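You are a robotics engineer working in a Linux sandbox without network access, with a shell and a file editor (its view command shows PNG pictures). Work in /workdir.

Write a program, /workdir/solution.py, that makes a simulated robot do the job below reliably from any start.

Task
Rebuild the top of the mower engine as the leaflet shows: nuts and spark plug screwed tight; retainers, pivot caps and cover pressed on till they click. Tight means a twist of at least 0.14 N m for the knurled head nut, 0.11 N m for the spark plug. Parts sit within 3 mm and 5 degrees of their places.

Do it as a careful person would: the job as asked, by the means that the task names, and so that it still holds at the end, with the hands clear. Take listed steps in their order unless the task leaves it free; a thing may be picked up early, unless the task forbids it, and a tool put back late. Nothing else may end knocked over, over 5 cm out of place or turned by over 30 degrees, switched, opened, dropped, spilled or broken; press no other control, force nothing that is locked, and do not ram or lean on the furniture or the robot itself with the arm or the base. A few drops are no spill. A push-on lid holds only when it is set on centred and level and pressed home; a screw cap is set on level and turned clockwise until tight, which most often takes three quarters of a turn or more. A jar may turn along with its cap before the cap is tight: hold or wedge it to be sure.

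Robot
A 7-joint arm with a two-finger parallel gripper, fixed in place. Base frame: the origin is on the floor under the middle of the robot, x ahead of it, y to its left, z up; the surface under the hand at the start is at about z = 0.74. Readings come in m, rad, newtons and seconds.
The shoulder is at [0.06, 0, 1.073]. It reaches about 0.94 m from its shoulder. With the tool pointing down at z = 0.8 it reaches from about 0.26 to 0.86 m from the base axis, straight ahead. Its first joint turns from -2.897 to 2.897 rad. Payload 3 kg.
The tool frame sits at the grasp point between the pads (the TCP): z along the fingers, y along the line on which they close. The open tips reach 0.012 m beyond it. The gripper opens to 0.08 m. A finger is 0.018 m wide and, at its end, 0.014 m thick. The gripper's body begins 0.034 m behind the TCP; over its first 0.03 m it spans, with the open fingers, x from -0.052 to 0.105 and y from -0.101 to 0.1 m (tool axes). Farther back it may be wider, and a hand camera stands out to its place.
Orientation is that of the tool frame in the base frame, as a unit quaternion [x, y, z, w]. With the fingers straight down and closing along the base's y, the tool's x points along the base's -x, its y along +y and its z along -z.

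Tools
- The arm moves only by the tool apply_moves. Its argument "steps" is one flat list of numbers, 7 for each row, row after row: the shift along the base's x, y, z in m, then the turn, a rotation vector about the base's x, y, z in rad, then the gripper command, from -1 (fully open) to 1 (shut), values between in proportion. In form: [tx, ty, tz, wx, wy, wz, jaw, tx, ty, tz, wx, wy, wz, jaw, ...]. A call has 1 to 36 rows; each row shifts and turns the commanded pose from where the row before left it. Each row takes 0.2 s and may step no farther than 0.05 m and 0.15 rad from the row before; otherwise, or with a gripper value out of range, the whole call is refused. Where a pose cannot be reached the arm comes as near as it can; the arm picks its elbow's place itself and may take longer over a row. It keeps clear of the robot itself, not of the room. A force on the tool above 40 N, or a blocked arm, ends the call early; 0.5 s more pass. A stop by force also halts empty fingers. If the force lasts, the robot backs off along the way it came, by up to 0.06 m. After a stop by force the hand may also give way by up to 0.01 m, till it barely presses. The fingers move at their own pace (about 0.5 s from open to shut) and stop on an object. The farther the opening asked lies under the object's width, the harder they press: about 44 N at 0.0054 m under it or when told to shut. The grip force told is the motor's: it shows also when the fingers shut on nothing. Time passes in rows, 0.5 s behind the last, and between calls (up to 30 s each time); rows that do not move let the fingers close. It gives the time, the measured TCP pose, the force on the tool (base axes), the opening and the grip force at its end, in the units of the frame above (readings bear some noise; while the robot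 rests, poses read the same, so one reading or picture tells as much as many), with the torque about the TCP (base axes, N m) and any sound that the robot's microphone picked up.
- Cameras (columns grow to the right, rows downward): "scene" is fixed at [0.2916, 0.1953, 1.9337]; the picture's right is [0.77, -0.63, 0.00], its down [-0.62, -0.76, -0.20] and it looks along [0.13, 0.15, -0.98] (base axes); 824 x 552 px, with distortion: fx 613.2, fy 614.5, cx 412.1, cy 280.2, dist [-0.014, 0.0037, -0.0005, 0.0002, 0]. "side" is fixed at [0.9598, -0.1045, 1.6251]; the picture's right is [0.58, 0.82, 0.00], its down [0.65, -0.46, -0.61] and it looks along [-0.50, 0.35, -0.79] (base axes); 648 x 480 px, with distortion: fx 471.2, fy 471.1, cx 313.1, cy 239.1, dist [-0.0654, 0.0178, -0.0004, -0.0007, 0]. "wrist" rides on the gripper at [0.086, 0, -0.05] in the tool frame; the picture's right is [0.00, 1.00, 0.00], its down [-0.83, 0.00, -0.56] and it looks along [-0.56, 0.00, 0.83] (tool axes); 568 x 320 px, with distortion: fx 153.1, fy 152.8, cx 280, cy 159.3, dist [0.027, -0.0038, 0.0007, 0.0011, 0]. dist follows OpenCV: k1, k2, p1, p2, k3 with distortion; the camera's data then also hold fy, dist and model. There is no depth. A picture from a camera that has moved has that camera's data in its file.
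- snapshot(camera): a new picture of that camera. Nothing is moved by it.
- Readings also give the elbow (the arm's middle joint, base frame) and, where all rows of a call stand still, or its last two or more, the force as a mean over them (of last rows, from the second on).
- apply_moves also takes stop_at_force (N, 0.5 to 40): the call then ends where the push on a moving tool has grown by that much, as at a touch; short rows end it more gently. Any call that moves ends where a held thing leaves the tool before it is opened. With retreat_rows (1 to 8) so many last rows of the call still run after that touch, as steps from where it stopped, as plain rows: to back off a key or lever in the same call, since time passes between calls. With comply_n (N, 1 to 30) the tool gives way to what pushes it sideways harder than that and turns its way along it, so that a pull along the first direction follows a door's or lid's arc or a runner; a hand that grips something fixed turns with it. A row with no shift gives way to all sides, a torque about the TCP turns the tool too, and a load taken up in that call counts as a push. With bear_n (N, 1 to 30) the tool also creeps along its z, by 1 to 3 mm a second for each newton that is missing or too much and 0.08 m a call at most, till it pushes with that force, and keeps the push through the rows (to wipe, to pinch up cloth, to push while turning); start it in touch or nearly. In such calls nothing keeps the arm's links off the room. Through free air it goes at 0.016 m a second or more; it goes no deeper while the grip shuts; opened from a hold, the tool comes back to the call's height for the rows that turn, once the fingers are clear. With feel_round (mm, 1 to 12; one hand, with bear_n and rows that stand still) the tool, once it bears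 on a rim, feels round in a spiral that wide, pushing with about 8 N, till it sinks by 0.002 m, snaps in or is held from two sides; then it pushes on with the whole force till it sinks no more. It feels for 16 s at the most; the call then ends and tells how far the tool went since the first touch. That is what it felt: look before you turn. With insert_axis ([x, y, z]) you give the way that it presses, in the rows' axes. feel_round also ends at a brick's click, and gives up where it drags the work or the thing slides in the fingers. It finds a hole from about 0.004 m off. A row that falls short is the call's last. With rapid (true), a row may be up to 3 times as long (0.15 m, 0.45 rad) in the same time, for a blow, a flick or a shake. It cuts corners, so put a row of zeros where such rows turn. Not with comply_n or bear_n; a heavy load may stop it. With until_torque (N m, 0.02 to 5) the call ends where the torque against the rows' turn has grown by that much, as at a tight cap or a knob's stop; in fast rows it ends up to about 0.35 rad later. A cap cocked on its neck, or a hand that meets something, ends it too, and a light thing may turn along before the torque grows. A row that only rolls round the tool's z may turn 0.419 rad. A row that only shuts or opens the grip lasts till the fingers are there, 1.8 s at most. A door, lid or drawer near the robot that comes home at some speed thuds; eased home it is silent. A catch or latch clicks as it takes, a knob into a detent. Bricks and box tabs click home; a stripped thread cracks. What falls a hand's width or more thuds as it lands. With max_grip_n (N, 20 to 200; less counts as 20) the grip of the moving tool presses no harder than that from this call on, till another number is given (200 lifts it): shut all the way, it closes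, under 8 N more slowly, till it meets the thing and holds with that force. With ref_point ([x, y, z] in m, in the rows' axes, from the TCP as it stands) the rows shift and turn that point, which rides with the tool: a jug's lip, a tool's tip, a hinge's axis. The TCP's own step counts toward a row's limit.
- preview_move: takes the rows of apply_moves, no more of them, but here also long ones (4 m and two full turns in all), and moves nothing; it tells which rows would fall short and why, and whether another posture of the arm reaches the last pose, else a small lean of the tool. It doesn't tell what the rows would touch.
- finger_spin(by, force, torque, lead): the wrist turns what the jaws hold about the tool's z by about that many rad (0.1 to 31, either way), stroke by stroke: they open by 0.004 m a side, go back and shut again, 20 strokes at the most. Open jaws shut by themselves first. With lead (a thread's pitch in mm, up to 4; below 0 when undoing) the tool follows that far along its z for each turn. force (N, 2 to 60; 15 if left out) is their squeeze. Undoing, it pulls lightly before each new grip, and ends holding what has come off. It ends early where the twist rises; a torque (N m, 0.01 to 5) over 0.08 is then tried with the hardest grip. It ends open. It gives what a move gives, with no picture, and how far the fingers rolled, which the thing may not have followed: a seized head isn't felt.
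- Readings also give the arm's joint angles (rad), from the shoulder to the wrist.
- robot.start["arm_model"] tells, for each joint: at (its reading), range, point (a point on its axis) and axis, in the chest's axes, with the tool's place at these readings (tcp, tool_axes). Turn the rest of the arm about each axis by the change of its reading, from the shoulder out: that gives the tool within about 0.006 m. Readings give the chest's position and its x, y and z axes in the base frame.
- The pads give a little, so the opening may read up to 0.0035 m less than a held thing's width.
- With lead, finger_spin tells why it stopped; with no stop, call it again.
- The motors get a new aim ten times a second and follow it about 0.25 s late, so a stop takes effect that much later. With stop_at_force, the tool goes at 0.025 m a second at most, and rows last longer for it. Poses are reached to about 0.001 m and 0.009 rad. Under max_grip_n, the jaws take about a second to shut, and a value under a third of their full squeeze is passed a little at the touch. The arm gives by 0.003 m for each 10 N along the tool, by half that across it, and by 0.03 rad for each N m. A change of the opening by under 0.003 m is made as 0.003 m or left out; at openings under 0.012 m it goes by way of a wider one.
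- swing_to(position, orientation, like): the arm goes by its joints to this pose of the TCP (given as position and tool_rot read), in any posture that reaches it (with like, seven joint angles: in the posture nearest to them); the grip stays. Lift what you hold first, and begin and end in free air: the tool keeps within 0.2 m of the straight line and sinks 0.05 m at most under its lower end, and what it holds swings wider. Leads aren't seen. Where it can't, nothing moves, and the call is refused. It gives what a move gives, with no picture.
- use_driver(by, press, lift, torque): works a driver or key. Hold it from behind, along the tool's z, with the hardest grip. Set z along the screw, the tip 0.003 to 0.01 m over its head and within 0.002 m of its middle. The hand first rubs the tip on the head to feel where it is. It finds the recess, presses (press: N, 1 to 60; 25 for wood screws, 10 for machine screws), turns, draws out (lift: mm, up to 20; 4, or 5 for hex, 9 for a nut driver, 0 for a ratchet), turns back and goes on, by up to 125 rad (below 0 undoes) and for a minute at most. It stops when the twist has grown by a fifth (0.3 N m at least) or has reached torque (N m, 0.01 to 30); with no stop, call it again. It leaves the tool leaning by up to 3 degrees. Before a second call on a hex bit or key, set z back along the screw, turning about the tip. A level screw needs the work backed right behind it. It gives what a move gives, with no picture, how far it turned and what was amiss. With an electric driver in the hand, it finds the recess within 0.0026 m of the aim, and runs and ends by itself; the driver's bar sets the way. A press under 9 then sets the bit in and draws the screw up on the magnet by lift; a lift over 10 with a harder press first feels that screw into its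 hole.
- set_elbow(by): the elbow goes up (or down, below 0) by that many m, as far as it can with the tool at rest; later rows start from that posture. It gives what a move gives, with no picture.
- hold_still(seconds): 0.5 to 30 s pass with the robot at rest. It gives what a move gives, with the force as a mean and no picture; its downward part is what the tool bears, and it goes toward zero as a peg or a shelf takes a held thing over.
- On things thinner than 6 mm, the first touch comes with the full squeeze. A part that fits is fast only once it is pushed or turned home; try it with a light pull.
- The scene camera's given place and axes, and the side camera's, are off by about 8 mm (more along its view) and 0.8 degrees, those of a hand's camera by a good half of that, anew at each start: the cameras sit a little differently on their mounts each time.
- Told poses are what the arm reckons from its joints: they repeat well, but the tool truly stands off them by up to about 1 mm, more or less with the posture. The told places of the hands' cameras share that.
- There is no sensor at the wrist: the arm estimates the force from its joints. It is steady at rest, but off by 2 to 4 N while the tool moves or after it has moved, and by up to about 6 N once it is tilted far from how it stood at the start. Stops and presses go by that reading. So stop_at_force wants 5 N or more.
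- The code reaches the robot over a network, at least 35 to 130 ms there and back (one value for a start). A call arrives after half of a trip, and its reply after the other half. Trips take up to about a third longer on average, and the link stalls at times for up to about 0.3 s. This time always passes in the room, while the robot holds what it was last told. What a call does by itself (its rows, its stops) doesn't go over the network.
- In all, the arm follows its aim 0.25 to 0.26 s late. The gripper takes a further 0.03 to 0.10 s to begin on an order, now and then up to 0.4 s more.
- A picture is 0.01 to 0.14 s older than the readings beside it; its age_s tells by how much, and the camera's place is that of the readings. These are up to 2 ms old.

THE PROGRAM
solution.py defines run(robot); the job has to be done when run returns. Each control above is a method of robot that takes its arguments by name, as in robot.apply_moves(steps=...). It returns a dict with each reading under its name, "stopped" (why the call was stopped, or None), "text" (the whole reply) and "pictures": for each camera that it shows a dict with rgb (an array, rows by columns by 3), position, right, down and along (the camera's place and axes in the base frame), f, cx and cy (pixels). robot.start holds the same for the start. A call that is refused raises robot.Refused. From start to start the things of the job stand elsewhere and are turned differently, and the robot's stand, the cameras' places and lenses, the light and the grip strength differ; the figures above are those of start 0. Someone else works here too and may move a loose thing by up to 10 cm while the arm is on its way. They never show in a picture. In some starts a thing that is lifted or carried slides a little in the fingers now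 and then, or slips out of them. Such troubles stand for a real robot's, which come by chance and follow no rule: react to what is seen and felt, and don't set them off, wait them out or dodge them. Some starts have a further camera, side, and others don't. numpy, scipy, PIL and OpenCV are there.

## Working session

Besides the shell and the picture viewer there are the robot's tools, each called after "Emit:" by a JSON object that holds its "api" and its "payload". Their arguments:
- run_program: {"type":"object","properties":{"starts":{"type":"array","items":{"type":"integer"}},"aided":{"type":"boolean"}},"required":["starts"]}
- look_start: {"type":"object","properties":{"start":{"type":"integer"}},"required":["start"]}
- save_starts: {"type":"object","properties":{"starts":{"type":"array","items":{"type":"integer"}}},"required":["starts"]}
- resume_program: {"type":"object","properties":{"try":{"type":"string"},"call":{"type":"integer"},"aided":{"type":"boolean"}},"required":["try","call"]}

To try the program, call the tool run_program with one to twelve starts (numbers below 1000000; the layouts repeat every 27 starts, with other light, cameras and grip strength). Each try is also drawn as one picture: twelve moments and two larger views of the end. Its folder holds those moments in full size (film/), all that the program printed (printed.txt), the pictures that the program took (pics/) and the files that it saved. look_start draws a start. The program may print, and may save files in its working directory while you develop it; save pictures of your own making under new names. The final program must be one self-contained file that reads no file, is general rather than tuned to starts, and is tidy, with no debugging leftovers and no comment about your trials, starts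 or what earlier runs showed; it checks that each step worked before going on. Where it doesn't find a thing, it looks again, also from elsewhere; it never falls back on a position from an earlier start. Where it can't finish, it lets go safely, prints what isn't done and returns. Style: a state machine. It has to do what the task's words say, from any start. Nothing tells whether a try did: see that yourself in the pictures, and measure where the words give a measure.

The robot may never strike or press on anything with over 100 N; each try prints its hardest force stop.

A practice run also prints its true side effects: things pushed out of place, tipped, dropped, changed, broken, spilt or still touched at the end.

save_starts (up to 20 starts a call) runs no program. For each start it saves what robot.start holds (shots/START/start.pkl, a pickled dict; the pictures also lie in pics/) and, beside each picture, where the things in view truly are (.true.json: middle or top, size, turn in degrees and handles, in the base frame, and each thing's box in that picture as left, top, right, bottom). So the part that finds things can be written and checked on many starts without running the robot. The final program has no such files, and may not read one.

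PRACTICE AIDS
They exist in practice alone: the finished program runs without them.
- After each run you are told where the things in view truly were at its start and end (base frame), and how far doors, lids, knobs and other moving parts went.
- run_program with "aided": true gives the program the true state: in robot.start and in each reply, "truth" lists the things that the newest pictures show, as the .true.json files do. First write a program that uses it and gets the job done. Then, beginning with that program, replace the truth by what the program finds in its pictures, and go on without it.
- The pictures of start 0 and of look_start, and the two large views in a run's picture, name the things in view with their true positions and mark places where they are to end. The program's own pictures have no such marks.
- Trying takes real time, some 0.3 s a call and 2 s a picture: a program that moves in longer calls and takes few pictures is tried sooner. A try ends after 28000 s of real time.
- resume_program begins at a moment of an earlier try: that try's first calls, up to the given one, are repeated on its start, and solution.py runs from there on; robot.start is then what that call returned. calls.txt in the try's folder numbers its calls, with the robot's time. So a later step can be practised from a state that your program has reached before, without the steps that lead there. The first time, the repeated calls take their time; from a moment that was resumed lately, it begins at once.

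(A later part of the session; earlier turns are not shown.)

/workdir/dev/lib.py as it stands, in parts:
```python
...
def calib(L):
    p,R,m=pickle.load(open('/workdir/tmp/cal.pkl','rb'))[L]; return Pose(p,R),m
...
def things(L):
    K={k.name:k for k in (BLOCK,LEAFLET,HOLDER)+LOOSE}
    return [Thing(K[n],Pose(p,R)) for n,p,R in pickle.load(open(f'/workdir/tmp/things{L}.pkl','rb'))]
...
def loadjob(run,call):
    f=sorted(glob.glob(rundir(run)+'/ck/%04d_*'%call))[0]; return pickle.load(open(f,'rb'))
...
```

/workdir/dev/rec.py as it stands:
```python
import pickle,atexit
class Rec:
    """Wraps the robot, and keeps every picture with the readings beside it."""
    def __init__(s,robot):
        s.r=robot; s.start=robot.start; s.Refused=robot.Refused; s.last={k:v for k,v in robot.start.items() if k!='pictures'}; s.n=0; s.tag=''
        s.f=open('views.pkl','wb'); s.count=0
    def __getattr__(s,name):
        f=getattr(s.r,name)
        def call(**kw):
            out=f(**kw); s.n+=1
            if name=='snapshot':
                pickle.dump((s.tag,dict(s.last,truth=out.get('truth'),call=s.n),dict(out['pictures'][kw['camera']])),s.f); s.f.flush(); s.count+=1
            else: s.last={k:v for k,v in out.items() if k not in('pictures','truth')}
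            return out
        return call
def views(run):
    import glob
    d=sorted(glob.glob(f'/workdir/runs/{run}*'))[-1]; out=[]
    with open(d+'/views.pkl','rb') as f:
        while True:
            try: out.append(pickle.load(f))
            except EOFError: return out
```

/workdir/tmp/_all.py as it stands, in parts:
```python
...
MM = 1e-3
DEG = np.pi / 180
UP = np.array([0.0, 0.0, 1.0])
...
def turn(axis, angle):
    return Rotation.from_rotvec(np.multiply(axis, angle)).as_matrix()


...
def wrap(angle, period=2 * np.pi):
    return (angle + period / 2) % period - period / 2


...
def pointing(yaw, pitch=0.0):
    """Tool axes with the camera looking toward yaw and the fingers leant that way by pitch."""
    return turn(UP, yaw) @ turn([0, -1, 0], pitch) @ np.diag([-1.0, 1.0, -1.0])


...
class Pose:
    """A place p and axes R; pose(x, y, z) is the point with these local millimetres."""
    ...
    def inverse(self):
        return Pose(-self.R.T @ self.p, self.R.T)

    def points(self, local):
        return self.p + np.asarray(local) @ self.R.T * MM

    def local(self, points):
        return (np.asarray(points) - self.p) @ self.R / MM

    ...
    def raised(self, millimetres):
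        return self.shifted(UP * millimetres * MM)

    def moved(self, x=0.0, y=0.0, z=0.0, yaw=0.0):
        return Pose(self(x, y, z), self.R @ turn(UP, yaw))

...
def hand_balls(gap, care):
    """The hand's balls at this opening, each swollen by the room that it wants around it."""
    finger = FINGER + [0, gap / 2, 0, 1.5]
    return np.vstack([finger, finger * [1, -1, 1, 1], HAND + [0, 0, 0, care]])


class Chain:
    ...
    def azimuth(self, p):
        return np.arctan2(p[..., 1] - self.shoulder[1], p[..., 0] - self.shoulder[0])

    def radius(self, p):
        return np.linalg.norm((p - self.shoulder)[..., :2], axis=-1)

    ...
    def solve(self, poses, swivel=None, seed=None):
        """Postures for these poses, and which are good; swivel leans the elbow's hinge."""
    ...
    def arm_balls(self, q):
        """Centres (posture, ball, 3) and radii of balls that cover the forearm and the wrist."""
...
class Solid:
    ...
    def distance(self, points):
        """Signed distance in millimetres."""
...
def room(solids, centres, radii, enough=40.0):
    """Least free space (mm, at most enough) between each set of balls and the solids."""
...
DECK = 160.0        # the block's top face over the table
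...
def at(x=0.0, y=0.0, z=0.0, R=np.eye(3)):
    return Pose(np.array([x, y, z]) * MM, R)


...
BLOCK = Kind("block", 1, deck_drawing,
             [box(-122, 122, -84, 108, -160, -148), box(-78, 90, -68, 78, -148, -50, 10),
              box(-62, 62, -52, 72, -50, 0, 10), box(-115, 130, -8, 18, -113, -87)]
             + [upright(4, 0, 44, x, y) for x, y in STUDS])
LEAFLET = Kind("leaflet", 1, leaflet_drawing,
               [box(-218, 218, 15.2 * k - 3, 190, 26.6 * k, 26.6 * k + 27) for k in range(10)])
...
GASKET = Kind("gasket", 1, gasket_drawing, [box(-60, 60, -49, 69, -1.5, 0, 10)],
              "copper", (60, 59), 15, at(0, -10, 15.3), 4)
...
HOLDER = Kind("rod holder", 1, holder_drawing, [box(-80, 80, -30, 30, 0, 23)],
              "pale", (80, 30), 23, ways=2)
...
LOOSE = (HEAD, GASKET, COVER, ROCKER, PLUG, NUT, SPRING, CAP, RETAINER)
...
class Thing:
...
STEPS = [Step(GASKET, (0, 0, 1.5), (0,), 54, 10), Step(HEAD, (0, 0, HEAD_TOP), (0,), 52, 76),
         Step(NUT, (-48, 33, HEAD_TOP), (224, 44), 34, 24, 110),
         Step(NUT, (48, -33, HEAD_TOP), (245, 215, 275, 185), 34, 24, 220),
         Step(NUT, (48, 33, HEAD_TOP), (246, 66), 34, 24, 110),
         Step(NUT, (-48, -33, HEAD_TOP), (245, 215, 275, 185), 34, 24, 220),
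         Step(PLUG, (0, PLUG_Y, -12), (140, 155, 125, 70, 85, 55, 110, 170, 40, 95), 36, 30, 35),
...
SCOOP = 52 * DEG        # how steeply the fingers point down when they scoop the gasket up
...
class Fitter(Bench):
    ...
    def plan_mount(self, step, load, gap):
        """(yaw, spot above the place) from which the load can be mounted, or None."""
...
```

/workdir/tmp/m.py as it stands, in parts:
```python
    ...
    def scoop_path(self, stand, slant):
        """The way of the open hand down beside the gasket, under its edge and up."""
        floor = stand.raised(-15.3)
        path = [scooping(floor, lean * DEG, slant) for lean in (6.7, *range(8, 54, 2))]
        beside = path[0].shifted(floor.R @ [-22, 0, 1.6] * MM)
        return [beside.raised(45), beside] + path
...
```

```bash
cd /workdir; ls runs | head -40 | tr '\n' ' '; for r in 002 003 004 005 006 007; do echo "== $r"; d=$(ls -d runs/${r}_* | head -1); tail -n 22 $d/solution.py | cut -c1-200; cut -c1-170 $d/printed.txt | head -14; done 2>&1 | head -190
```

```text
002_start1 004_start3 005_start10 006_start3 007_start3 008_start3 009_start3 010_start3 011_start3 012_start3 013_start3 014_start3 015_start3 016_start3 017_start3 018_start3 019_start3 020_start3 021_start3 022_start3 023_start3 024_start3 025_start3 026_start3 027_start3 028_start3 029_start3 030_start3 031_start3 032_start3 033_start3 034_start3 035_start3 036_start3 037_start27 037_start28 037_start29 038_start30 038_start31 038_start32 == 002
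tail: cannot open 'runs/002_start1/solution.py' for reading: No such file or directory
cut: runs/002_start1/printed.txt: No such file or directory
== 003
ls: cannot access 'runs/003_*': No such file or directory
tail: cannot open '/solution.py' for reading: No such file or directory
cut: /printed.txt: No such file or directory
== 004
tail: cannot open 'runs/004_start3/solution.py' for reading: No such file or directory
cut: runs/004_start3/printed.txt: No such file or directory
== 005
    for yaw in (0,1.5,2.7,1.5,-1.4):
        a.move([.48,-.32,1.0],tool(-.6+yaw)); a.snap('block')
    a.move([.48,-.32,1.05],tool(-.6))
    a.move([.5,-.32,1.05],tool(0,-.5)); a.snap('block')
    a.move([.5,-.05,1.05],tool(0))
    for yaw in (0,1.5):
        a.move([.54,-.05,.85],tool(yaw)); a.snap('gasket')
    a.move([.4,-.05,.95],tool(0))
    for yaw in (0,1.5,2.9):
        a.move([.31,-.07,.86],tool(yaw)); a.snap('head')
    a.move([.35,0,.9],tool(1.5))
    for yaw in (1.5,0):
        a.move([.42,.14,.84],tool(yaw)); a.snap('cover')
    a.move([.29,.123,.78],tool(0)); a.snap('rocker')
    a.move([.29,.123,.78],tool(1.5)); a.snap('rocker')
    a.move([.3,.1,1.05],tool(0))
    a.move([.3,-.5,1.05],tool(-1.57))
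    for tag,x,y in(('spring',.314,-.55),('nut',.339,-.607),('ret',.265,-.639)):
        a.move([x,y,.785],tool(-1.57)); a.snap(tag)
    a.move([.3,-.6,.95],tool(-1.0))
    a.move([.5,-.55,.93],tool(-.0)); a.snap('holder')
    pickle.dump(LOG,open('log.pkl','wb'))
['Refused', '__class__', '__delattr__', '__dict__', '__dir__', '__doc__', '__eq__', '__firstlineno__', '__format__', '__ge__', '__getattr__', '__getattribute__', '__getst
move 4 [0.2 1.1 0.1] [-2.  2.  2.] None [-1.0, -0.8, 1.0] 1.5 0.44 []
time: 1.5
position: [0.4002, -0.1989, 1.1501]
tool_rot: [-0.001, 1.0, -0.001, -0.001]
ft_force: [-1.0, -0.8, 1.0]
wrist_torque: [0.07, -0.18, 0.09]
finger_gap: 0.08
grip_force: 0.1
joint angles: [-0.442, -0.52, -0.073, 2.381, -0.04, 1.283, -0.494]
elbow: [-0.0202, 0.031, 1.388]
joints allow a turn about the tool's z of: [3.665, -4.189]
chest position: [-0.0, 0.0001, 1.073]
chest axes: [[1.0, 0.0001, 0.0001], [-0.0001, 1.0, 0.0], [-0.0001, 0.0, 1.0]]
== 006
    c=np.array([.10,.665])
    for yaw in (3.8,2.8,1.8,.8,-.2):
        at(c,yaw,.85,.02); a.snap('cover')
    a.move([.3,.45,1.1],tool(.5))
    a.move([.55,.2,1.1],tool(0))
    a.move([.55,.13,.9],tool(-.8))
    for yaw in (-.8,.4,1.8):
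        a.move([.59,.12,.79],tool(yaw)); a.snap('spring')
    a.move([.59,.12,.85],tool(-.8))
    a.move([.46,.18,.85],tool(-.8))
    for yaw in (-1.2,-.6,0):
        a.move([.47,.17,.79],tool(yaw)); a.snap('plug')
    a.move([.47,.17,.86],tool(0))
    a.move([.6,.0,.86],tool(0.3))
    a.move([.665,-.03,.765],tool(0.3,.3)); a.snap('nut')
    a.move([.70,-.02,.775],tool(0.3,.45)); a.snap('nut')
    a.move([.66,.05,.85],tool(0.3,.3))
    a.move([.60,.27,.95],tool(0.3,0)); a.snap('holder')
    a.move([.66,.30,.92],tool(0.3,0)); a.snap('holder')
    a.move([.68,.42,1.0],tool(0.6,0))
    a.move([.74,.46,.80],tool(0.6,0.3)); a.snap('ret')
    pickle.dump(LOG,open('log.pkl','wb'))
move [0.3003, 0.45, 1.1196] [ 0.3  0.  -0.4] [ 1. -2.  0.] None [1.0, 1.2, 0.6] 0.08 2.0 [1.026, -0.147, 0.052, 2.11, 0.007, 1.176, 0.375]
move [0.3005, 0.45, 1.1199] [ 0.5  0.  -0.1] [ 3. -3. -2.] None [1.1, 1.0, 0.8] 0.08 2.7 [1.026, -0.147, 0.052, 2.11, 0.007, 1.175, 0.377]
move [0.3004, 0.45, 1.1199] [ 0.4  0.  -0.1] [ 3. -3. -2.] None [1.1, 1.1, 0.8] 0.08 3.5 [1.026, -0.147, 0.052, 2.11, 0.007, 1.175, 0.377]
move [0.3004, 0.45, 1.1199] [ 0.4  0.  -0.1] [ 3. -3. -2.] None [1.0, 1.2, 0.8] 0.08 4.2 [1.026, -0.147, 0.052, 2.11, 0.007, 1.175, 0.377]
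steps x
move [0.3004, 0.45, 1.1199] [ 0.   0.  -0.1] [ 3. -3. -2.] None [1.0, 1.0, 0.8] 0.08 5.0 [1.026, -0.147, 0.052, 2.11, 0.007, 1.175, 0.377]
move [0.3004, 0.45, 1.1199] [-0.4  0.  -0.1] [ 3. -3. -2.] None [1.1, 1.1, 0.9] 0.08 5.8 [1.026, -0.147, 0.052, 2.11, 0.007, 1.175, 0.377]
move [0.302, 0.4497, 1.12] [ 0.8 -0.3  0. ] [ 3. -3. -2.] None [0.6, 1.4, 0.5] 0.08 6.5 [1.025, -0.145, 0.051, 2.11, 0.007, 1.175, 0.374]
move [0.3019, 0.4498, 1.12] [ 0.3 -0.2  0. ] [ 3. -3. -2.] None [0.7, 1.5, 0.6] 0.08 7.3 [1.025, -0.145, 0.051, 2.11, 0.007, 1.175, 0.374]
move [0.3019, 0.4498, 1.12] [-0.1 -0.2  0. ] [ 3. -3. -2.] None [0.7, 1.5, 0.5] 0.08 8.1 [1.025, -0.145, 0.051, 2.11, 0.007, 1.175, 0.374]
move [0.303, 0.45, 1.1198] [ 0.6  0.  -0.2] [ 1. -2. -2.] None [0.9, 1.4, 0.5] 0.08 8.8 [1.023, -0.143, 0.051, 2.107, 0.007, 1.176, 0.372]
move [0.3029, 0.45, 1.1199] [ 0.9  0.  -0.1] [ 3. -3. -2.] None [0.8, 1.3, 0.6] 0.08 9.6 [1.023, -0.143, 0.051, 2.107, 0.007, 1.176, 0.374]
move [0.3018, 0.4498, 1.12] [ 0.2 -0.2  0. ] [ 3. -3. -2.] None [1.7, 1.3, 0.8] 0.08 10.3 [1.025, -0.147, 0.051, 2.11, 0.007, 1.175, 0.374]
move [0.3019, 0.4498, 1.1199] [ 0.7 -0.2 -0.1] [ 3. -3. -2.] None [1.7, 1.4, 0.8] 0.08 11.1 [1.025, -0.145, 0.051, 2.11, 0.007, 1.175, 0.374]
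== 007
        p=r['pictures'][cam]
        LOG.append((tag,{k:v for k,v in s.last.items() if k!='pictures'},dict(p)))
        return r
def run(robot):
    a=A(robot); rng=np.random.default_rng(0)
    a.move([.3,.45,1.12],tool(.7))
    a.move([.46,.46,1.03],tool(.8))
    def step(d,n=1,still=0,w=(0,0,0)):
        d=np.round(d,4); w=np.array(w)
        a.last=robot.apply_moves(steps=[float(v) for v in list(np.r_[d,w,-1])*n+[0,0,0,0,0,0,-1]*still])
        a.p=a.p+d*n; a.R=Rot.from_rotvec(w*n)*a.R
        a.last['aim']=a.p.copy(); a.last['aimR']=a.R.as_quat()
    for i in range(12):
        step(np.r_[rng.uniform(-.001,.001,2),-.003]); a.snap('a')
        if i%3==0:
            a.last=dict(robot.hold_still(seconds=.5),aim=a.p.copy(),aimR=a.R.as_quat()); a.snap('h')
    for i in range(12):
        d=rng.uniform(-.01,.01,3) if i%2==0 else -d
        step(d*[1,1,.3],4,1); a.snap('b')
    for i in range(10):
        step(np.r_[rng.uniform(-.001,.001,2),.012],1,0); step([0,0,-.003],4,2); a.snap('c')
    pickle.dump(LOG,open('log.pkl','wb'))
move [0.3007, 0.4492, 1.1198] [ 0.7 -0.8 -0.2] [ 1. -2.  0.] None [0.7, 1.2, 0.5] 0.08 2.0 [1.025, -0.148, 0.051, 2.112, 0.007, 1.176, 0.374]
move [0.4607, 0.4598, 1.0298] [ 0.7 -0.2 -0.2] [2. 1. 1.] None [-0.6, 1.4, 0.3] 0.08 3.7 [0.887, 0.222, -0.035, 1.888, 0.01, 1.031, 0.047]
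```

```bash
cd /workdir; for r in 008 009 010; do echo "== $r"; d=$(ls -d runs/${r}_* | head -1); tail -n 18 $d/solution.py | cut -c1-170; cut -c1-150 $d/printed.txt | grep -v '^ ' | head -22; done 2>&1
```

```text
== 008
    a.move(at(GAS,0,50.4,7.3),step=.008)
    a.grip(max_grip_n=20); a.snap('held')
    a.rel(z=40,step=.01); a.snap('held')
    a.move(np.r_[a.p[:2],1.0]); a.call('hold_still',seconds=.5)
    R=tool(ENG[3]+np.pi)
    a.move(at(ENG,0,50.4,80),R)
    a.move(at(ENG,0,50.4,58),step=.008); a.snap('over')
    a.move(at(ENG,0,50.4,40),step=.003,stop_at_force=6); a.snap('on')
    a.move(at(ENG,0,50.4,13),step=.005,stop_at_force=6); a.snap('down')
    a.grip(48); a.rel(z=80); a.snap('after')
    # head
    a.move(np.r_[a.p[:2],1.05]); a.jaw=-1
    R=tool(HEAD[3]+np.pi/2-np.pi)
    a.move(at(HEAD,0,10,270),R); a.move(at(HEAD,0,10,70)); a.snap('pre')
    a.move(at(HEAD,0,10,13.5),step=.01,stop_at_force=8)
    a.grip(max_grip_n=200); a.snap('held')
    a.rel(z=30,step=.01); a.snap('held'); a.call('hold_still',seconds=.5)
    a.move(np.r_[a.p[:2],1.05]); a.snap('held')
1 move [0.3486, 0.6637, 0.9554] [0.8 0.5 0.4] [-4  1  1] F [-0.6, 1.4, -0.8] T [-0.11, 0.02, 0.02] gap 0.055 0.0 t 4.4  {"joints allow a turn about th
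2 move [0.3484, 0.6638, 0.7854] [0.6 0.6 0.4] [-4  1 -2] F [0.3, 1.4, 0.5] T [-0.06, 0.14, -0.03] gap 0.055 0.0 t 5.9  {"joints allow a turn about the
4 move [0.3484, 0.6647, 0.767] [0.6 1.5 4.7] [-7  4  1] F [0.0, -1.6, 9.0] T [-0.17, 0.23, 0.19] gap 0.0552 1.3 t 7.4  {"joints allow a turn about the
5 grip [0.3484, 0.6654, 0.7673] [0.6 2.2 5. ] [3 3 3] F [-0.1, 1.8, 9.1] T [-0.23, 0.13, 0.15] gap 0.0 33.4 t 10.5  {'mean force': [0.09, 0.7, 8.5], "
7 move [0.3485, 0.6639, 0.8026] [0.7 0.7 0.3] [-1  4  3] F [1.4, 1.1, 0.4] T [-0.09, 0.29, 0.05] gap 0.0 33.1 t 12.3  {"joints allow a turn about the 
9 move [0.3479, 0.6639, 1.0008] [0.1 0.7 0.8] [ 0  0 -2] F [1.5, 1.2, 0.3] T [-0.11, 0.2, -0.01] gap 0.0 32.9 t 14.2  {"joints allow a turn about the 
10 hold_still [0.3479, 0.664, 1.0003] [0.1 0.8 0.3] [ 0  0 -2] F [1.5, 1.2, 0.2] T [-0.12, 0.2, 0.0] gap 0.0 33.0 t 15.2  {'mean force': [1.49, 1.25, 
11 move [0.4856, 0.4865, 0.9804] [0.9 0.1 0.7] [-1 -2 -2] F [0.1, 2.4, 0.1] T [-0.17, 0.1, -0.1] gap 0.0 33.6 t 17.4  {"joints allow a turn about the 
12 move [0.4847, 0.4863, 0.958] [-0.  -0.1  0.3] [-3 -3  0] F [0.1, 0.9, 0.9] T [-0.12, 0.1, -0.09] gap 0.0 33.8 t 18.7  {"joints allow a turn about t
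14 move [0.4849, 0.4865, 0.9396] [ 0.2  0.1 -0.1] [-3 -3  0] F [-0.5, 1.0, -0.3] T [-0.1, -0.03, -0.12] gap 0.0 33.2 t 20.9  {"joints allow a turn abo
16 move [0.4853, 0.4868, 0.9128] [0.6 0.4 0.1] [-3 -3  0] F [0.1, 1.9, 0.1] T [-0.13, 0.09, -0.17] gap 0.0 33.5 t 23.0  {"joints allow a turn about th
18 grip [0.4853, 0.4868, 0.9128] [0.6 0.4 0.1] [-3 -3  0] F [0.1, 1.9, 0.0] T [-0.12, 0.1, -0.17] gap 0.0476 0.1 t 24.0  {'mean force': [0.09, 1.94, 0
19 move [0.4849, 0.4864, 0.9934] [0.2 0.  0.7] [-1 -2  0] F [0.5, 1.1, 0.2] T [-0.15, 0.15, -0.11] gap 0.0476 0.0 t 25.2  {"joints allow a turn about 
21 move [0.4845, 0.4865, 1.0502] [-0.2  0.1  0.2] [-3 -3  0] F [1.0, 1.4, 0.0] T [0.0, 0.29, 0.03] gap 0.0476 0.0 t 26.5  {"joints allow a turn about 
22 move [0.1687, 0.53, 1.0439] [ 0.7  0.3 -0.1] [ 6 -1 -4] F [0.8, 0.4, -0.1] T [-0.13, 0.17, 0.01] gap 0.0796 0.1 t 30.2  {"joints allow a turn about
23 move [0.1685, 0.5299, 0.8445] [0.5 0.2 0.5] [ 2  2 -4] F [0.5, 1.4, 0.0] T [0.0, 0.12, -0.09] gap 0.0796 0.0 t 32.0  {"joints allow a turn about th
25 move [0.1686, 0.5302, 0.7874] [ 0.6  0.5 -0.1] [ 2  2 -4] F [-0.3, 1.5, 0.4] T [0.0, 0.09, -0.11] gap 0.0796 0.0 t 35.1  {"joints allow a turn abou
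26 grip [0.1685, 0.5299, 0.7874] [ 0.5  0.2 -0.1] [-1  4 -4] F [0.5, 0.3, 0.3] T [0.15, 0.56, 0.05] gap 0.06 43.1 t 36.6  {'mean force': [-0.18, 1.16,
28 move [0.1683, 0.5298, 0.8176] [0.3 0.1 0.1] [ 0  2 -4] F [0.8, 0.9, -6.6] T [-0.13, 0.12, -0.06] gap 0.0598 42.5 t 38.2  {"joints allow a turn abou
30 hold_still [0.1683, 0.5299, 0.8175] [0.3 0.2 0. ] [ 0  2 -4] F [0.8, 1.0, -6.6] T [-0.14, 0.11, -0.06] gap 0.0598 43.2 t 39.3  {'mean force': [0.76
31 move [0.1689, 0.5304, 1.0502] [0.6 0.5 0.2] [-1  4 -4] F [0.6, 1.0, -7.6] T [-0.01, 0.2, 0.0] gap 0.0598 42.7 t 41.5  {"joints allow a turn about t
== 009
import sys; sys.path.insert(0,'/workdir/dev')
from exp import *
def run(robot):
    a=A(robot)
    R=tool(GAS[3]+np.pi); a.jaw=1
    a.move(at(GAS,0,0,200),R)
    for x,y in [(0,0),(0,-14),(0,14),(16,0),(-16,0),(0,50)]:
        a.move(at(GAS,x,y,18),tag='-')
        a.move(at(GAS,x,y,2),step=.002,stop_at_force=5,tag=f'probe {x} {y}')
        a.move(at(GAS,x,y,18),tag='-')
    a.move(at(GAS,0,0,100)); a.snap('g')
1 move [0.3178, 0.6223, 0.9549] [ 0.8 -1.  -0.1] [-3  3  1] F [-0.6, 1.2, -0.5] T [-0.09, 0.0, 0.04] gap 0.0 24.7 t 4.4  
2 - [0.3176, 0.6228, 0.7735] [ 0.6 -0.5  0.5] [-3  3 -2] F [1.1, 1.3, 0.3] T [0.01, 0.14, 0.01] gap 0.0 24.6 t 6.1  
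3 probe 0 0 [0.318, 0.6229, 0.7675] [ 1.  -0.4 10.5] [-3  3 -2] F [0.4, 0.9, 1.1] T [0.01, 0.08, 0.15] gap 0.0 25.2 t 7.9 stopped in row 6: the force 
4 - [0.3164, 0.6233, 0.7721] [-0.6  0.  -0.9] [-3  3 -2] F [0.6, 1.4, -0.2] T [-0.04, 0.06, 0.11] gap 0.0 24.7 t 8.9  
5 - [0.3086, 0.6118, 0.7723] [ 0.1 -0.4 -0.7] [-4  1 -2] F [1.0, 1.9, 0.6] T [-0.12, 0.16, 0.08] gap 0.0 24.9 t 9.9  
6 probe 0 -14 [0.3086, 0.6123, 0.7672] [ 0.1  0.1 10.2] [-3  3 -2] F [0.0, 1.9, 1.6] T [-0.17, 0.14, 0.13] gap 0.0 25.1 t 11.6 stopped in row 6: the f
7 - [0.3081, 0.6119, 0.7731] [-0.4 -0.3  0.1] [-3  3 -2] F [1.0, 1.8, -0.3] T [-0.01, 0.18, 0.08] gap 0.0 24.8 t 12.6  
8 - [0.3252, 0.634, 0.7727] [-0.3 -0.4 -0.3] [-3  3 -2] F [-0.3, 1.3, -0.7] T [0.01, 0.11, 0.07] gap 0.0 24.7 t 13.6  
9 probe 0 14 [0.325, 0.6343, 0.7673] [-0.5 -0.1 10.3] [-3  3 -2] F [-0.2, 1.2, 1.7] T [-0.04, 0.17, 0.09] gap 0.0 25.0 t 15.1 stopped in row 5: the fo
10 - [0.3259, 0.6346, 0.7735] [0.4 0.2 0.5] [-3  3 -2] F [0.2, 1.2, -0.6] T [-0.09, 0.18, -0.04] gap 0.0 25.3 t 16.1  
11 - [0.3303, 0.6133, 0.7731] [ 0.6 -0.2  0.1] [-2  1 -4] F [-0.1, 2.0, 1.0] T [-0.1, -0.01, -0.07] gap 0.0 24.6 t 17.1  
12 probe 16 0 [0.3297, 0.6135, 0.7672] [ 0.  -0.  10.2] [-2  1 -4] F [0.6, 0.2, 1.5] T [-0.03, 0.12, -0.06] gap 0.0 24.6 t 18.7 stopped in row 5: the 
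13 - [0.3297, 0.6132, 0.7728] [ 0.  -0.3 -0.2] [-2  1 -4] F [1.4, 1.6, 0.7] T [-0.1, 0.18, -0.2] gap 0.0 24.6 t 19.6  
14 - [0.3044, 0.6326, 0.7735] [ 0.1 -0.5  0.5] [-2  1 -4] F [-0.2, 1.4, -1.2] T [-0.12, -0.06, -0.13] gap 0.0 24.4 t 20.6  
15 probe -16 0 [0.3049, 0.6329, 0.7675] [ 0.6 -0.2 10.5] [-2  1 -4] F [0.9, 1.8, 0.1] T [-0.26, 0.09, -0.15] gap 0.0 24.4 t 22.4 stopped in row 6: the
16 - [0.3034, 0.6331, 0.7728] [-0.9  0.  -0.2] [-2  1 -4] F [1.0, 1.1, -0.9] T [-0.11, 0.08, -0.21] gap 0.0 25.0 t 23.3  
17 - [0.3469, 0.6625, 0.7731] [-0.6 -0.4  0.1] [-3  3 -4] F [2.0, 1.2, 0.2] T [-0.19, 0.25, 0.02] gap 0.0 24.8 t 24.5  
18 probe 0 50 [0.3467, 0.6626, 0.7672] [-0.8 -0.3 10.2] [-2  1 -4] F [0.3, 0.6, 0.9] T [-0.18, 0.13, -0.03] gap 0.0 25.2 t 26.0 stopped in row 5: the 
19 - [0.348, 0.6633, 0.7731] [0.5 0.4 0.1] [-2  1 -4] F [0.4, 0.9, -1.1] T [-0.16, 0.13, -0.08] gap 0.0 25.2 t 27.0  
20 move [0.3172, 0.6238, 0.8549] [ 0.2  0.5 -0.1] [-2  1 -4] F [0.7, 0.9, 0.2] T [-0.04, 0.04, -0.01] gap 0.0 24.7 t 28.3  
== 010
    R=Rot.from_euler('z',F[3])*Rot.from_euler('y',-(np.pi/2-th))*tool(np.pi/2)
    return at(F,t[0],y,t[1]),R,gap
def run(robot):
    a=A(robot); F=np.r_[GAS[:2],.74,GAS[3]]; th=D(55)
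    a.move(*pose(F,(-70,200),th,80)[:2])
    a.move(*pose(F,(-68,30),th,80)[:2]); a.snap('a')
    a.move(*pose(F,(-68,9),th,80)[:2],step=.005)
    a.move(*pose(F,(-54,9),th,80)[:2],step=.004); a.snap('b'); a.snap('b','side')
    z=np.array([np.cos(th),-np.sin(th)])
    def E(al):
        return (np.array([40,14])+100*np.array([-np.cos(al),np.sin(al)]) if al<D(44) else np.array([54.4,0])+120*np.array([-np.cos(al),np.sin(al)]))+[3+6*al,0]
    a.path([pose(F,E(D(al))+6*z,th,80) for al in range(2,26,2)]); a.snap('c'); a.snap('c','side')
    a.path([pose(F,E(D(al))+6*z,th,80) for al in range(26,56,2)]); a.snap('d'); a.snap('d','side')
    P=E(D(54))+6*z
    a.path([pose(F,P+k*z,th,80) for k in range(2,12,2)]); a.snap('e')
    P=P+10*z
    a.path([pose(F,P,th,g) for g in range(72,0,-8)]); a.grip(max_grip_n=200); a.snap('f'); a.snap('f','side')
    a.rel(z=40,step=.01); a.call('hold_still',seconds=.5); a.snap('g'); a.snap('g','side')
1 move [0.2878, 0.658, 0.9717] [-0.3 -0.1 -1.1] [-4  5 -5] F [1.7, 0.7, -0.2] T [-0.14, 0.31, -0.14] gap 0.08 0.0 t 2.6  
2 move [0.2896, 0.6562, 0.8024] [-0.1 -0.7 -0.4] [-1  2 -6] F [0.1, 0.1, 1.0] T [0.0, 0.15, 0.09] gap 0.08 0.0 t 4.1  
4 move [0.2897, 0.6566, 0.7821] [-0.  -0.3  0.3] [-1  2 -6] F [1.4, 1.6, 0.6] T [-0.23, 0.16, -0.01] gap 0.08 0.1 t 6.0  
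5 move [0.3012, 0.6483, 0.7819] [ 0.4 -0.1  0.1] [-1  2 -6] F [1.1, 1.3, 0.5] T [-0.21, 0.15, 0.15] gap 0.08 0.0 t 7.5  
8 path [0.31, 0.6411, 0.8227] [-0.  -0.2  0.2] [-1  2 -6] F [1.7, 1.6, 1.0] T [-0.13, 0.31, 0.03] gap 0.08 0.1 t 10.9  
11 path [0.3405, 0.6182, 0.8647] [ 0.1  0.3 -0.2] [-1  2 -6] F [0.6, 1.6, 0.8] T [-0.27, 0.17, 0.01] gap 0.08 0.1 t 14.8  
14 path [0.3454, 0.6145, 0.8568] [0.4 0.1 0.1] [-1  2 -6] F [1.2, 0.6, 0.1] T [-0.23, 0.11, -0.01] gap 0.08 0.0 t 16.7  
16 path [0.3215, 0.6328, 0.8359] [-0.1  0.4 -0.2] [0 5 2] F [1.6, 0.6, 0.6] T [-0.08, 0.23, -0.07] gap 0.0088 0.1 t 19.3  
17 grip [0.3216, 0.6327, 0.8359] [ 0.   0.3 -0.2] [0 5 2] F [1.7, 0.7, 0.7] T [-0.08, 0.24, -0.07] gap 0.0 33.8 t 20.1  
20 move [0.3215, 0.6322, 0.876] [-0.1 -0.2 -0.1] [0 5 2] F [1.6, 1.7, -0.5] T [-0.32, 0.08, -0.24] gap 0.0 33.3 t 22.0  
21 hold_still [0.3215, 0.6322, 0.8759] [-0.1 -0.2 -0.2] [0 5 2] F [1.7, 1.7, -0.5] T [-0.31, 0.1, -0.24] gap 0.0 33.1 t 23.1  
```

```bash
cd /workdir; cat > tmp/t.py <<'EOF'
import sys; sys.path.insert(0,'/workdir/dev')
from lib import *
import lib
job=loadjob('045_start2',112); job.chain.effort=0
for L in (0,1,2,4,7,8,12,13,14,18,23,25):
    deck,m=calib(L); T=things(L); g=[t for t in T if t.kind is GASKET][0]; lv=deck(z=-DECK)[2]
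    out=[]
    for slope in (52,60,68,76):
      lib.SCOOP=slope*DEG; o=[]
      for sl in (0,15,30):
        path=job.scoop_path(g.pose,sl*DEG)[1:4]; job.chain.effort=0
        q,good=job.chain.solve(path,0.)
        o.append('%.2f'%q[:,3].min())
      out.append(' '.join(o))
    print('%2d'%L,'r%.2f'%job.chain.radius(g.pose.p),'%4.0f'%(wrap(job.chain.azimuth(g.pose.p)-g.pose.yaw)/DEG),' | '.join(out))
EOF
python tmp/t.py
```

```text
 0 r0.69  111 0.52 0.88 1.15 | 0.86 1.02 1.19 | 1.06 1.11 1.22 | 1.19 1.19 1.24
 1 r0.68  136 0.20 0.20 0.40 | 0.20 0.23 0.61 | 0.50 0.64 0.88 | 0.96 0.96 1.03
 2 r0.72  119 0.20 0.22 0.45 | 0.22 0.24 0.72 | 0.40 0.46 0.83 | 0.79 0.79 0.90
 4 r0.64  132 0.20 0.69 1.04 | 0.85 0.99 1.17 | 1.12 1.17 1.26 | 1.31 1.30 1.34
 7 r0.66  130 0.20 0.57 0.93 | 0.59 0.85 1.07 | 1.00 1.06 1.17 | 1.21 1.21 1.25
 8 r0.78  153 0.20 0.20 0.20 | 0.20 0.20 0.20 | 0.20 0.20 0.20 | 0.20 0.20 0.20
12 r0.74  119 0.20 0.20 0.20 | 0.20 0.22 0.25 | 0.23 0.20 0.20 | 0.26 0.26 0.25
13 r0.74  124 0.20 0.20 0.25 | 0.20 0.21 0.20 | 0.22 0.23 0.26 | 0.25 0.26 0.20
14 r0.70  116 0.20 0.61 0.93 | 0.32 0.74 1.01 | 0.84 0.92 1.07 | 1.05 1.04 1.11
18 r0.70  116 0.21 0.45 0.99 | 0.46 0.82 1.06 | 0.91 0.98 1.11 | 1.09 1.09 1.15
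23 r0.67  118 0.53 0.88 1.14 | 0.90 1.04 1.21 | 1.11 1.16 1.27 | 1.26 1.26 1.30
25 r0.66  145 0.20 0.20 0.23 | 0.21 0.22 0.54 | 0.58 0.72 0.91 | 1.03 1.03 1.08
```

```bash
cd /workdir; cat > tmp/t.py <<'EOF'
import sys; sys.path.insert(0,'/workdir/dev')
from lib import *
import lib
job=loadjob('045_start2',112); job.chain.effort=0
def sc(floor,e,lean,slant,side,gap=80):
    R=floor.R@turn([np.sin(lean),0,np.cos(lean)],slant)@turn([0,1,0],SCOOP-90*DEG)@pointing(side*DEG)
    return Pose(floor(e[0],0,e[1])-R@[0,-np.sign(R[2,1])*gap/2,0]*MM,R)
for L in range(27):
    deck,m=calib(L); T=things(L); g=[t for t in T if t.kind is GASKET][0]; lv=deck(z=-DECK)[2]
    leaf=[t for t in T if t.kind is LEAFLET][0]
    ys=np.arange(69,260,2.); free=[y for y in ys if min(s.distance(np.array([g.pose(x,y,-13) for x in(-60,0,60)])).min() for s in leaf.solids)>0]
    behind=[(t.kind.name[:4],int(g.pose.local(t.pose.p)[1])) for t in T if t.kind in LOOSE and t is not g and abs(g.pose.local(t.pose.p)[0])<95 and 60<g.pose.local(t.pose.p)[1]<180]
    floor=g.pose.raised(-15.3).moved(yaw=np.pi/2)
    out=[]
    for side in (90,270):
        path=[sc(floor,(x,19),0,0,side) for x in(-62,-30,5)]+[sc(floor,(125-118*np.cos(a),118*np.sin(a)),a,0,side) for a in np.arange(14,53,12)*DEG]
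        job.chain.effort=0; q,good=job.chain.solve(path,0.)
        bl=[t.kind.name[:4] for t in T if t is not g and min(room(t.solids,np.array([p.points(hand_balls(80,6)[:,:3]) for p in path]),hand_balls(80,6)[:,3]).min(),(room(t.solids,job.chain.arm_balls(q)[0],job.chain.arm_balls(q)[1]+12)).min())<0]
        job.deck=deck; job.fixed=[t for t in T if t.kind in (BLOCK,LEAFLET,HOLDER)]; job.loose=[]; job.mounted=[]; job.level=lv
        ms=''
        for sl in (0,25,-25):
            tool=sc(floor,(0,0),SCOOP,sl*DEG,side,0); gp=floor@at(0,0,0,turn([0,1,0],SCOOP))@at(49,0,.75,turn(UP,-np.pi/2))
            job.chain.effort=0; p=job.plan_mount(STEPS[0],Thing(GASKET,tool.inverse()@gp),1.5); ms+='+' if p else '-'
        out.append('%s q4 %.1f..%.1f %-14s mount %s'%(good.all(),q[:,3].min(),q[:,3].max(),','.join(bl),ms))
    print('%2d'%L,'re%.2f'%job.chain.radius(deck.p),'free',free[-1] if free else 0,behind,' | '.join(out))
EOF
python tmp/t.py
```

```text
 0 re0.59 free 179.0 [('rock', 126)] True q4 1.6..1.8 head           mount --- | False q4 1.6..1.8 head           mount ---
 1 re0.52 free 85.0 [] True q4 1.7..1.9 bloc,head      mount +-- | True q4 1.7..1.9 head           mount ---
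 2 re0.63 free 177.0 [] True q4 1.5..1.8 bloc,head      mount --- | False q4 1.5..1.8 head           mount ---
 3 re0.60 free 183.0 [('rock', 121)] True q4 1.7..1.8 bloc,head      mount --- | False q4 1.7..2.1 bloc,head      mount ---
 4 re0.50 free 105.0 [] True q4 1.8..2.0                mount --- | False q4 1.8..2.0                mount ---
 5 re0.63 free 99.0 [] False q4 1.6..2.1 bloc,head      mount --- | False q4 1.6..2.1 head           mount ---
 6 re0.49 free 115.0 [] False q4 1.7..2.2 head           mount --- | False q4 1.7..2.2 head           mount ---
 7 re0.51 free 203.0 [] True q4 1.7..1.9 bloc,head      mount +-- | False q4 1.7..1.9 bloc,head      mount ---
 8 re0.55 free 153.0 [] True q4 1.1..1.3 head,rock      mount +-- | True q4 1.1..1.3 head,rock      mount +--
 9 re0.43 free 193.0 [] False q4 2.4..2.7 bloc,head      mount --- | False q4 2.4..2.7 head           mount ---
10 re0.48 free 117.0 [] False q4 2.5..2.7                mount --- | False q4 2.5..2.7                mount +--
11 re0.65 free 111.0 [] False q4 1.5..1.9 bloc,head      mount --- | False q4 1.5..1.9 head           mount ---
12 re0.63 free 155.0 [] True q4 1.4..1.7                mount --- | False q4 1.4..1.7                mount ---
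13 re0.61 free 107.0 [] True q4 1.4..1.7 bloc,head      mount +-- | False q4 1.4..1.7 head           mount ---
14 re0.60 free 133.0 [] True q4 1.6..1.8 bloc,head      mount --- | False q4 1.6..1.8 bloc,head      mount ---
15 re0.50 free 123.0 [('rock', 96)] True q4 1.8..2.0 bloc,head      mount --- | False q4 1.8..2.0 bloc,head      mount ---
16 re0.55 free 137.0 [] True q4 1.6..1.7 bloc,head      mount --- | False q4 1.6..1.9 bloc,head      mount ---
17 re0.60 free 191.0 [] False q4 1.6..2.0 head           mount --- | False q4 1.6..2.0 head           mount ---
18 re0.58 free 113.0 [] True q4 1.6..1.8 head           mount --- | False q4 1.6..1.8 head           mount ---
19 re0.50 free 239.0 [] True q4 2.0..2.2 head           mount --- | False q4 2.0..2.2 head           mount ---
20 re0.50 free 109.0 [] False q4 1.7..2.1 spri           mount --- | False q4 1.7..2.1 spri           mount ---
21 re0.55 free 127.0 [] True q4 1.8..2.0 head           mount --- | False q4 1.8..2.0 head           mount ---
22 re0.51 free 227.0 [('rock', 125)] True q4 2.0..2.2 bloc           mount +-- | False q4 2.0..2.2 bloc           mount ---
23 re0.55 free 97.0 [] True q4 1.7..1.9 bloc,head      mount --- | False q4 1.7..1.9 bloc,head      mount ---
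24 re0.55 free 177.0 [] False q4 1.6..2.0 head,rock      mount --- | False q4 1.6..2.0 head,rock      mount ---
25 re0.48 free 181.0 [] True q4 1.7..1.9 bloc,head      mount +-- | True q4 1.7..1.9 bloc,head      mount +--
26 re0.59 free 187.0 [] False q4 1.6..2.0 bloc,head      mount --- | False q4 1.6..2.0 bloc,head      mount ---
```

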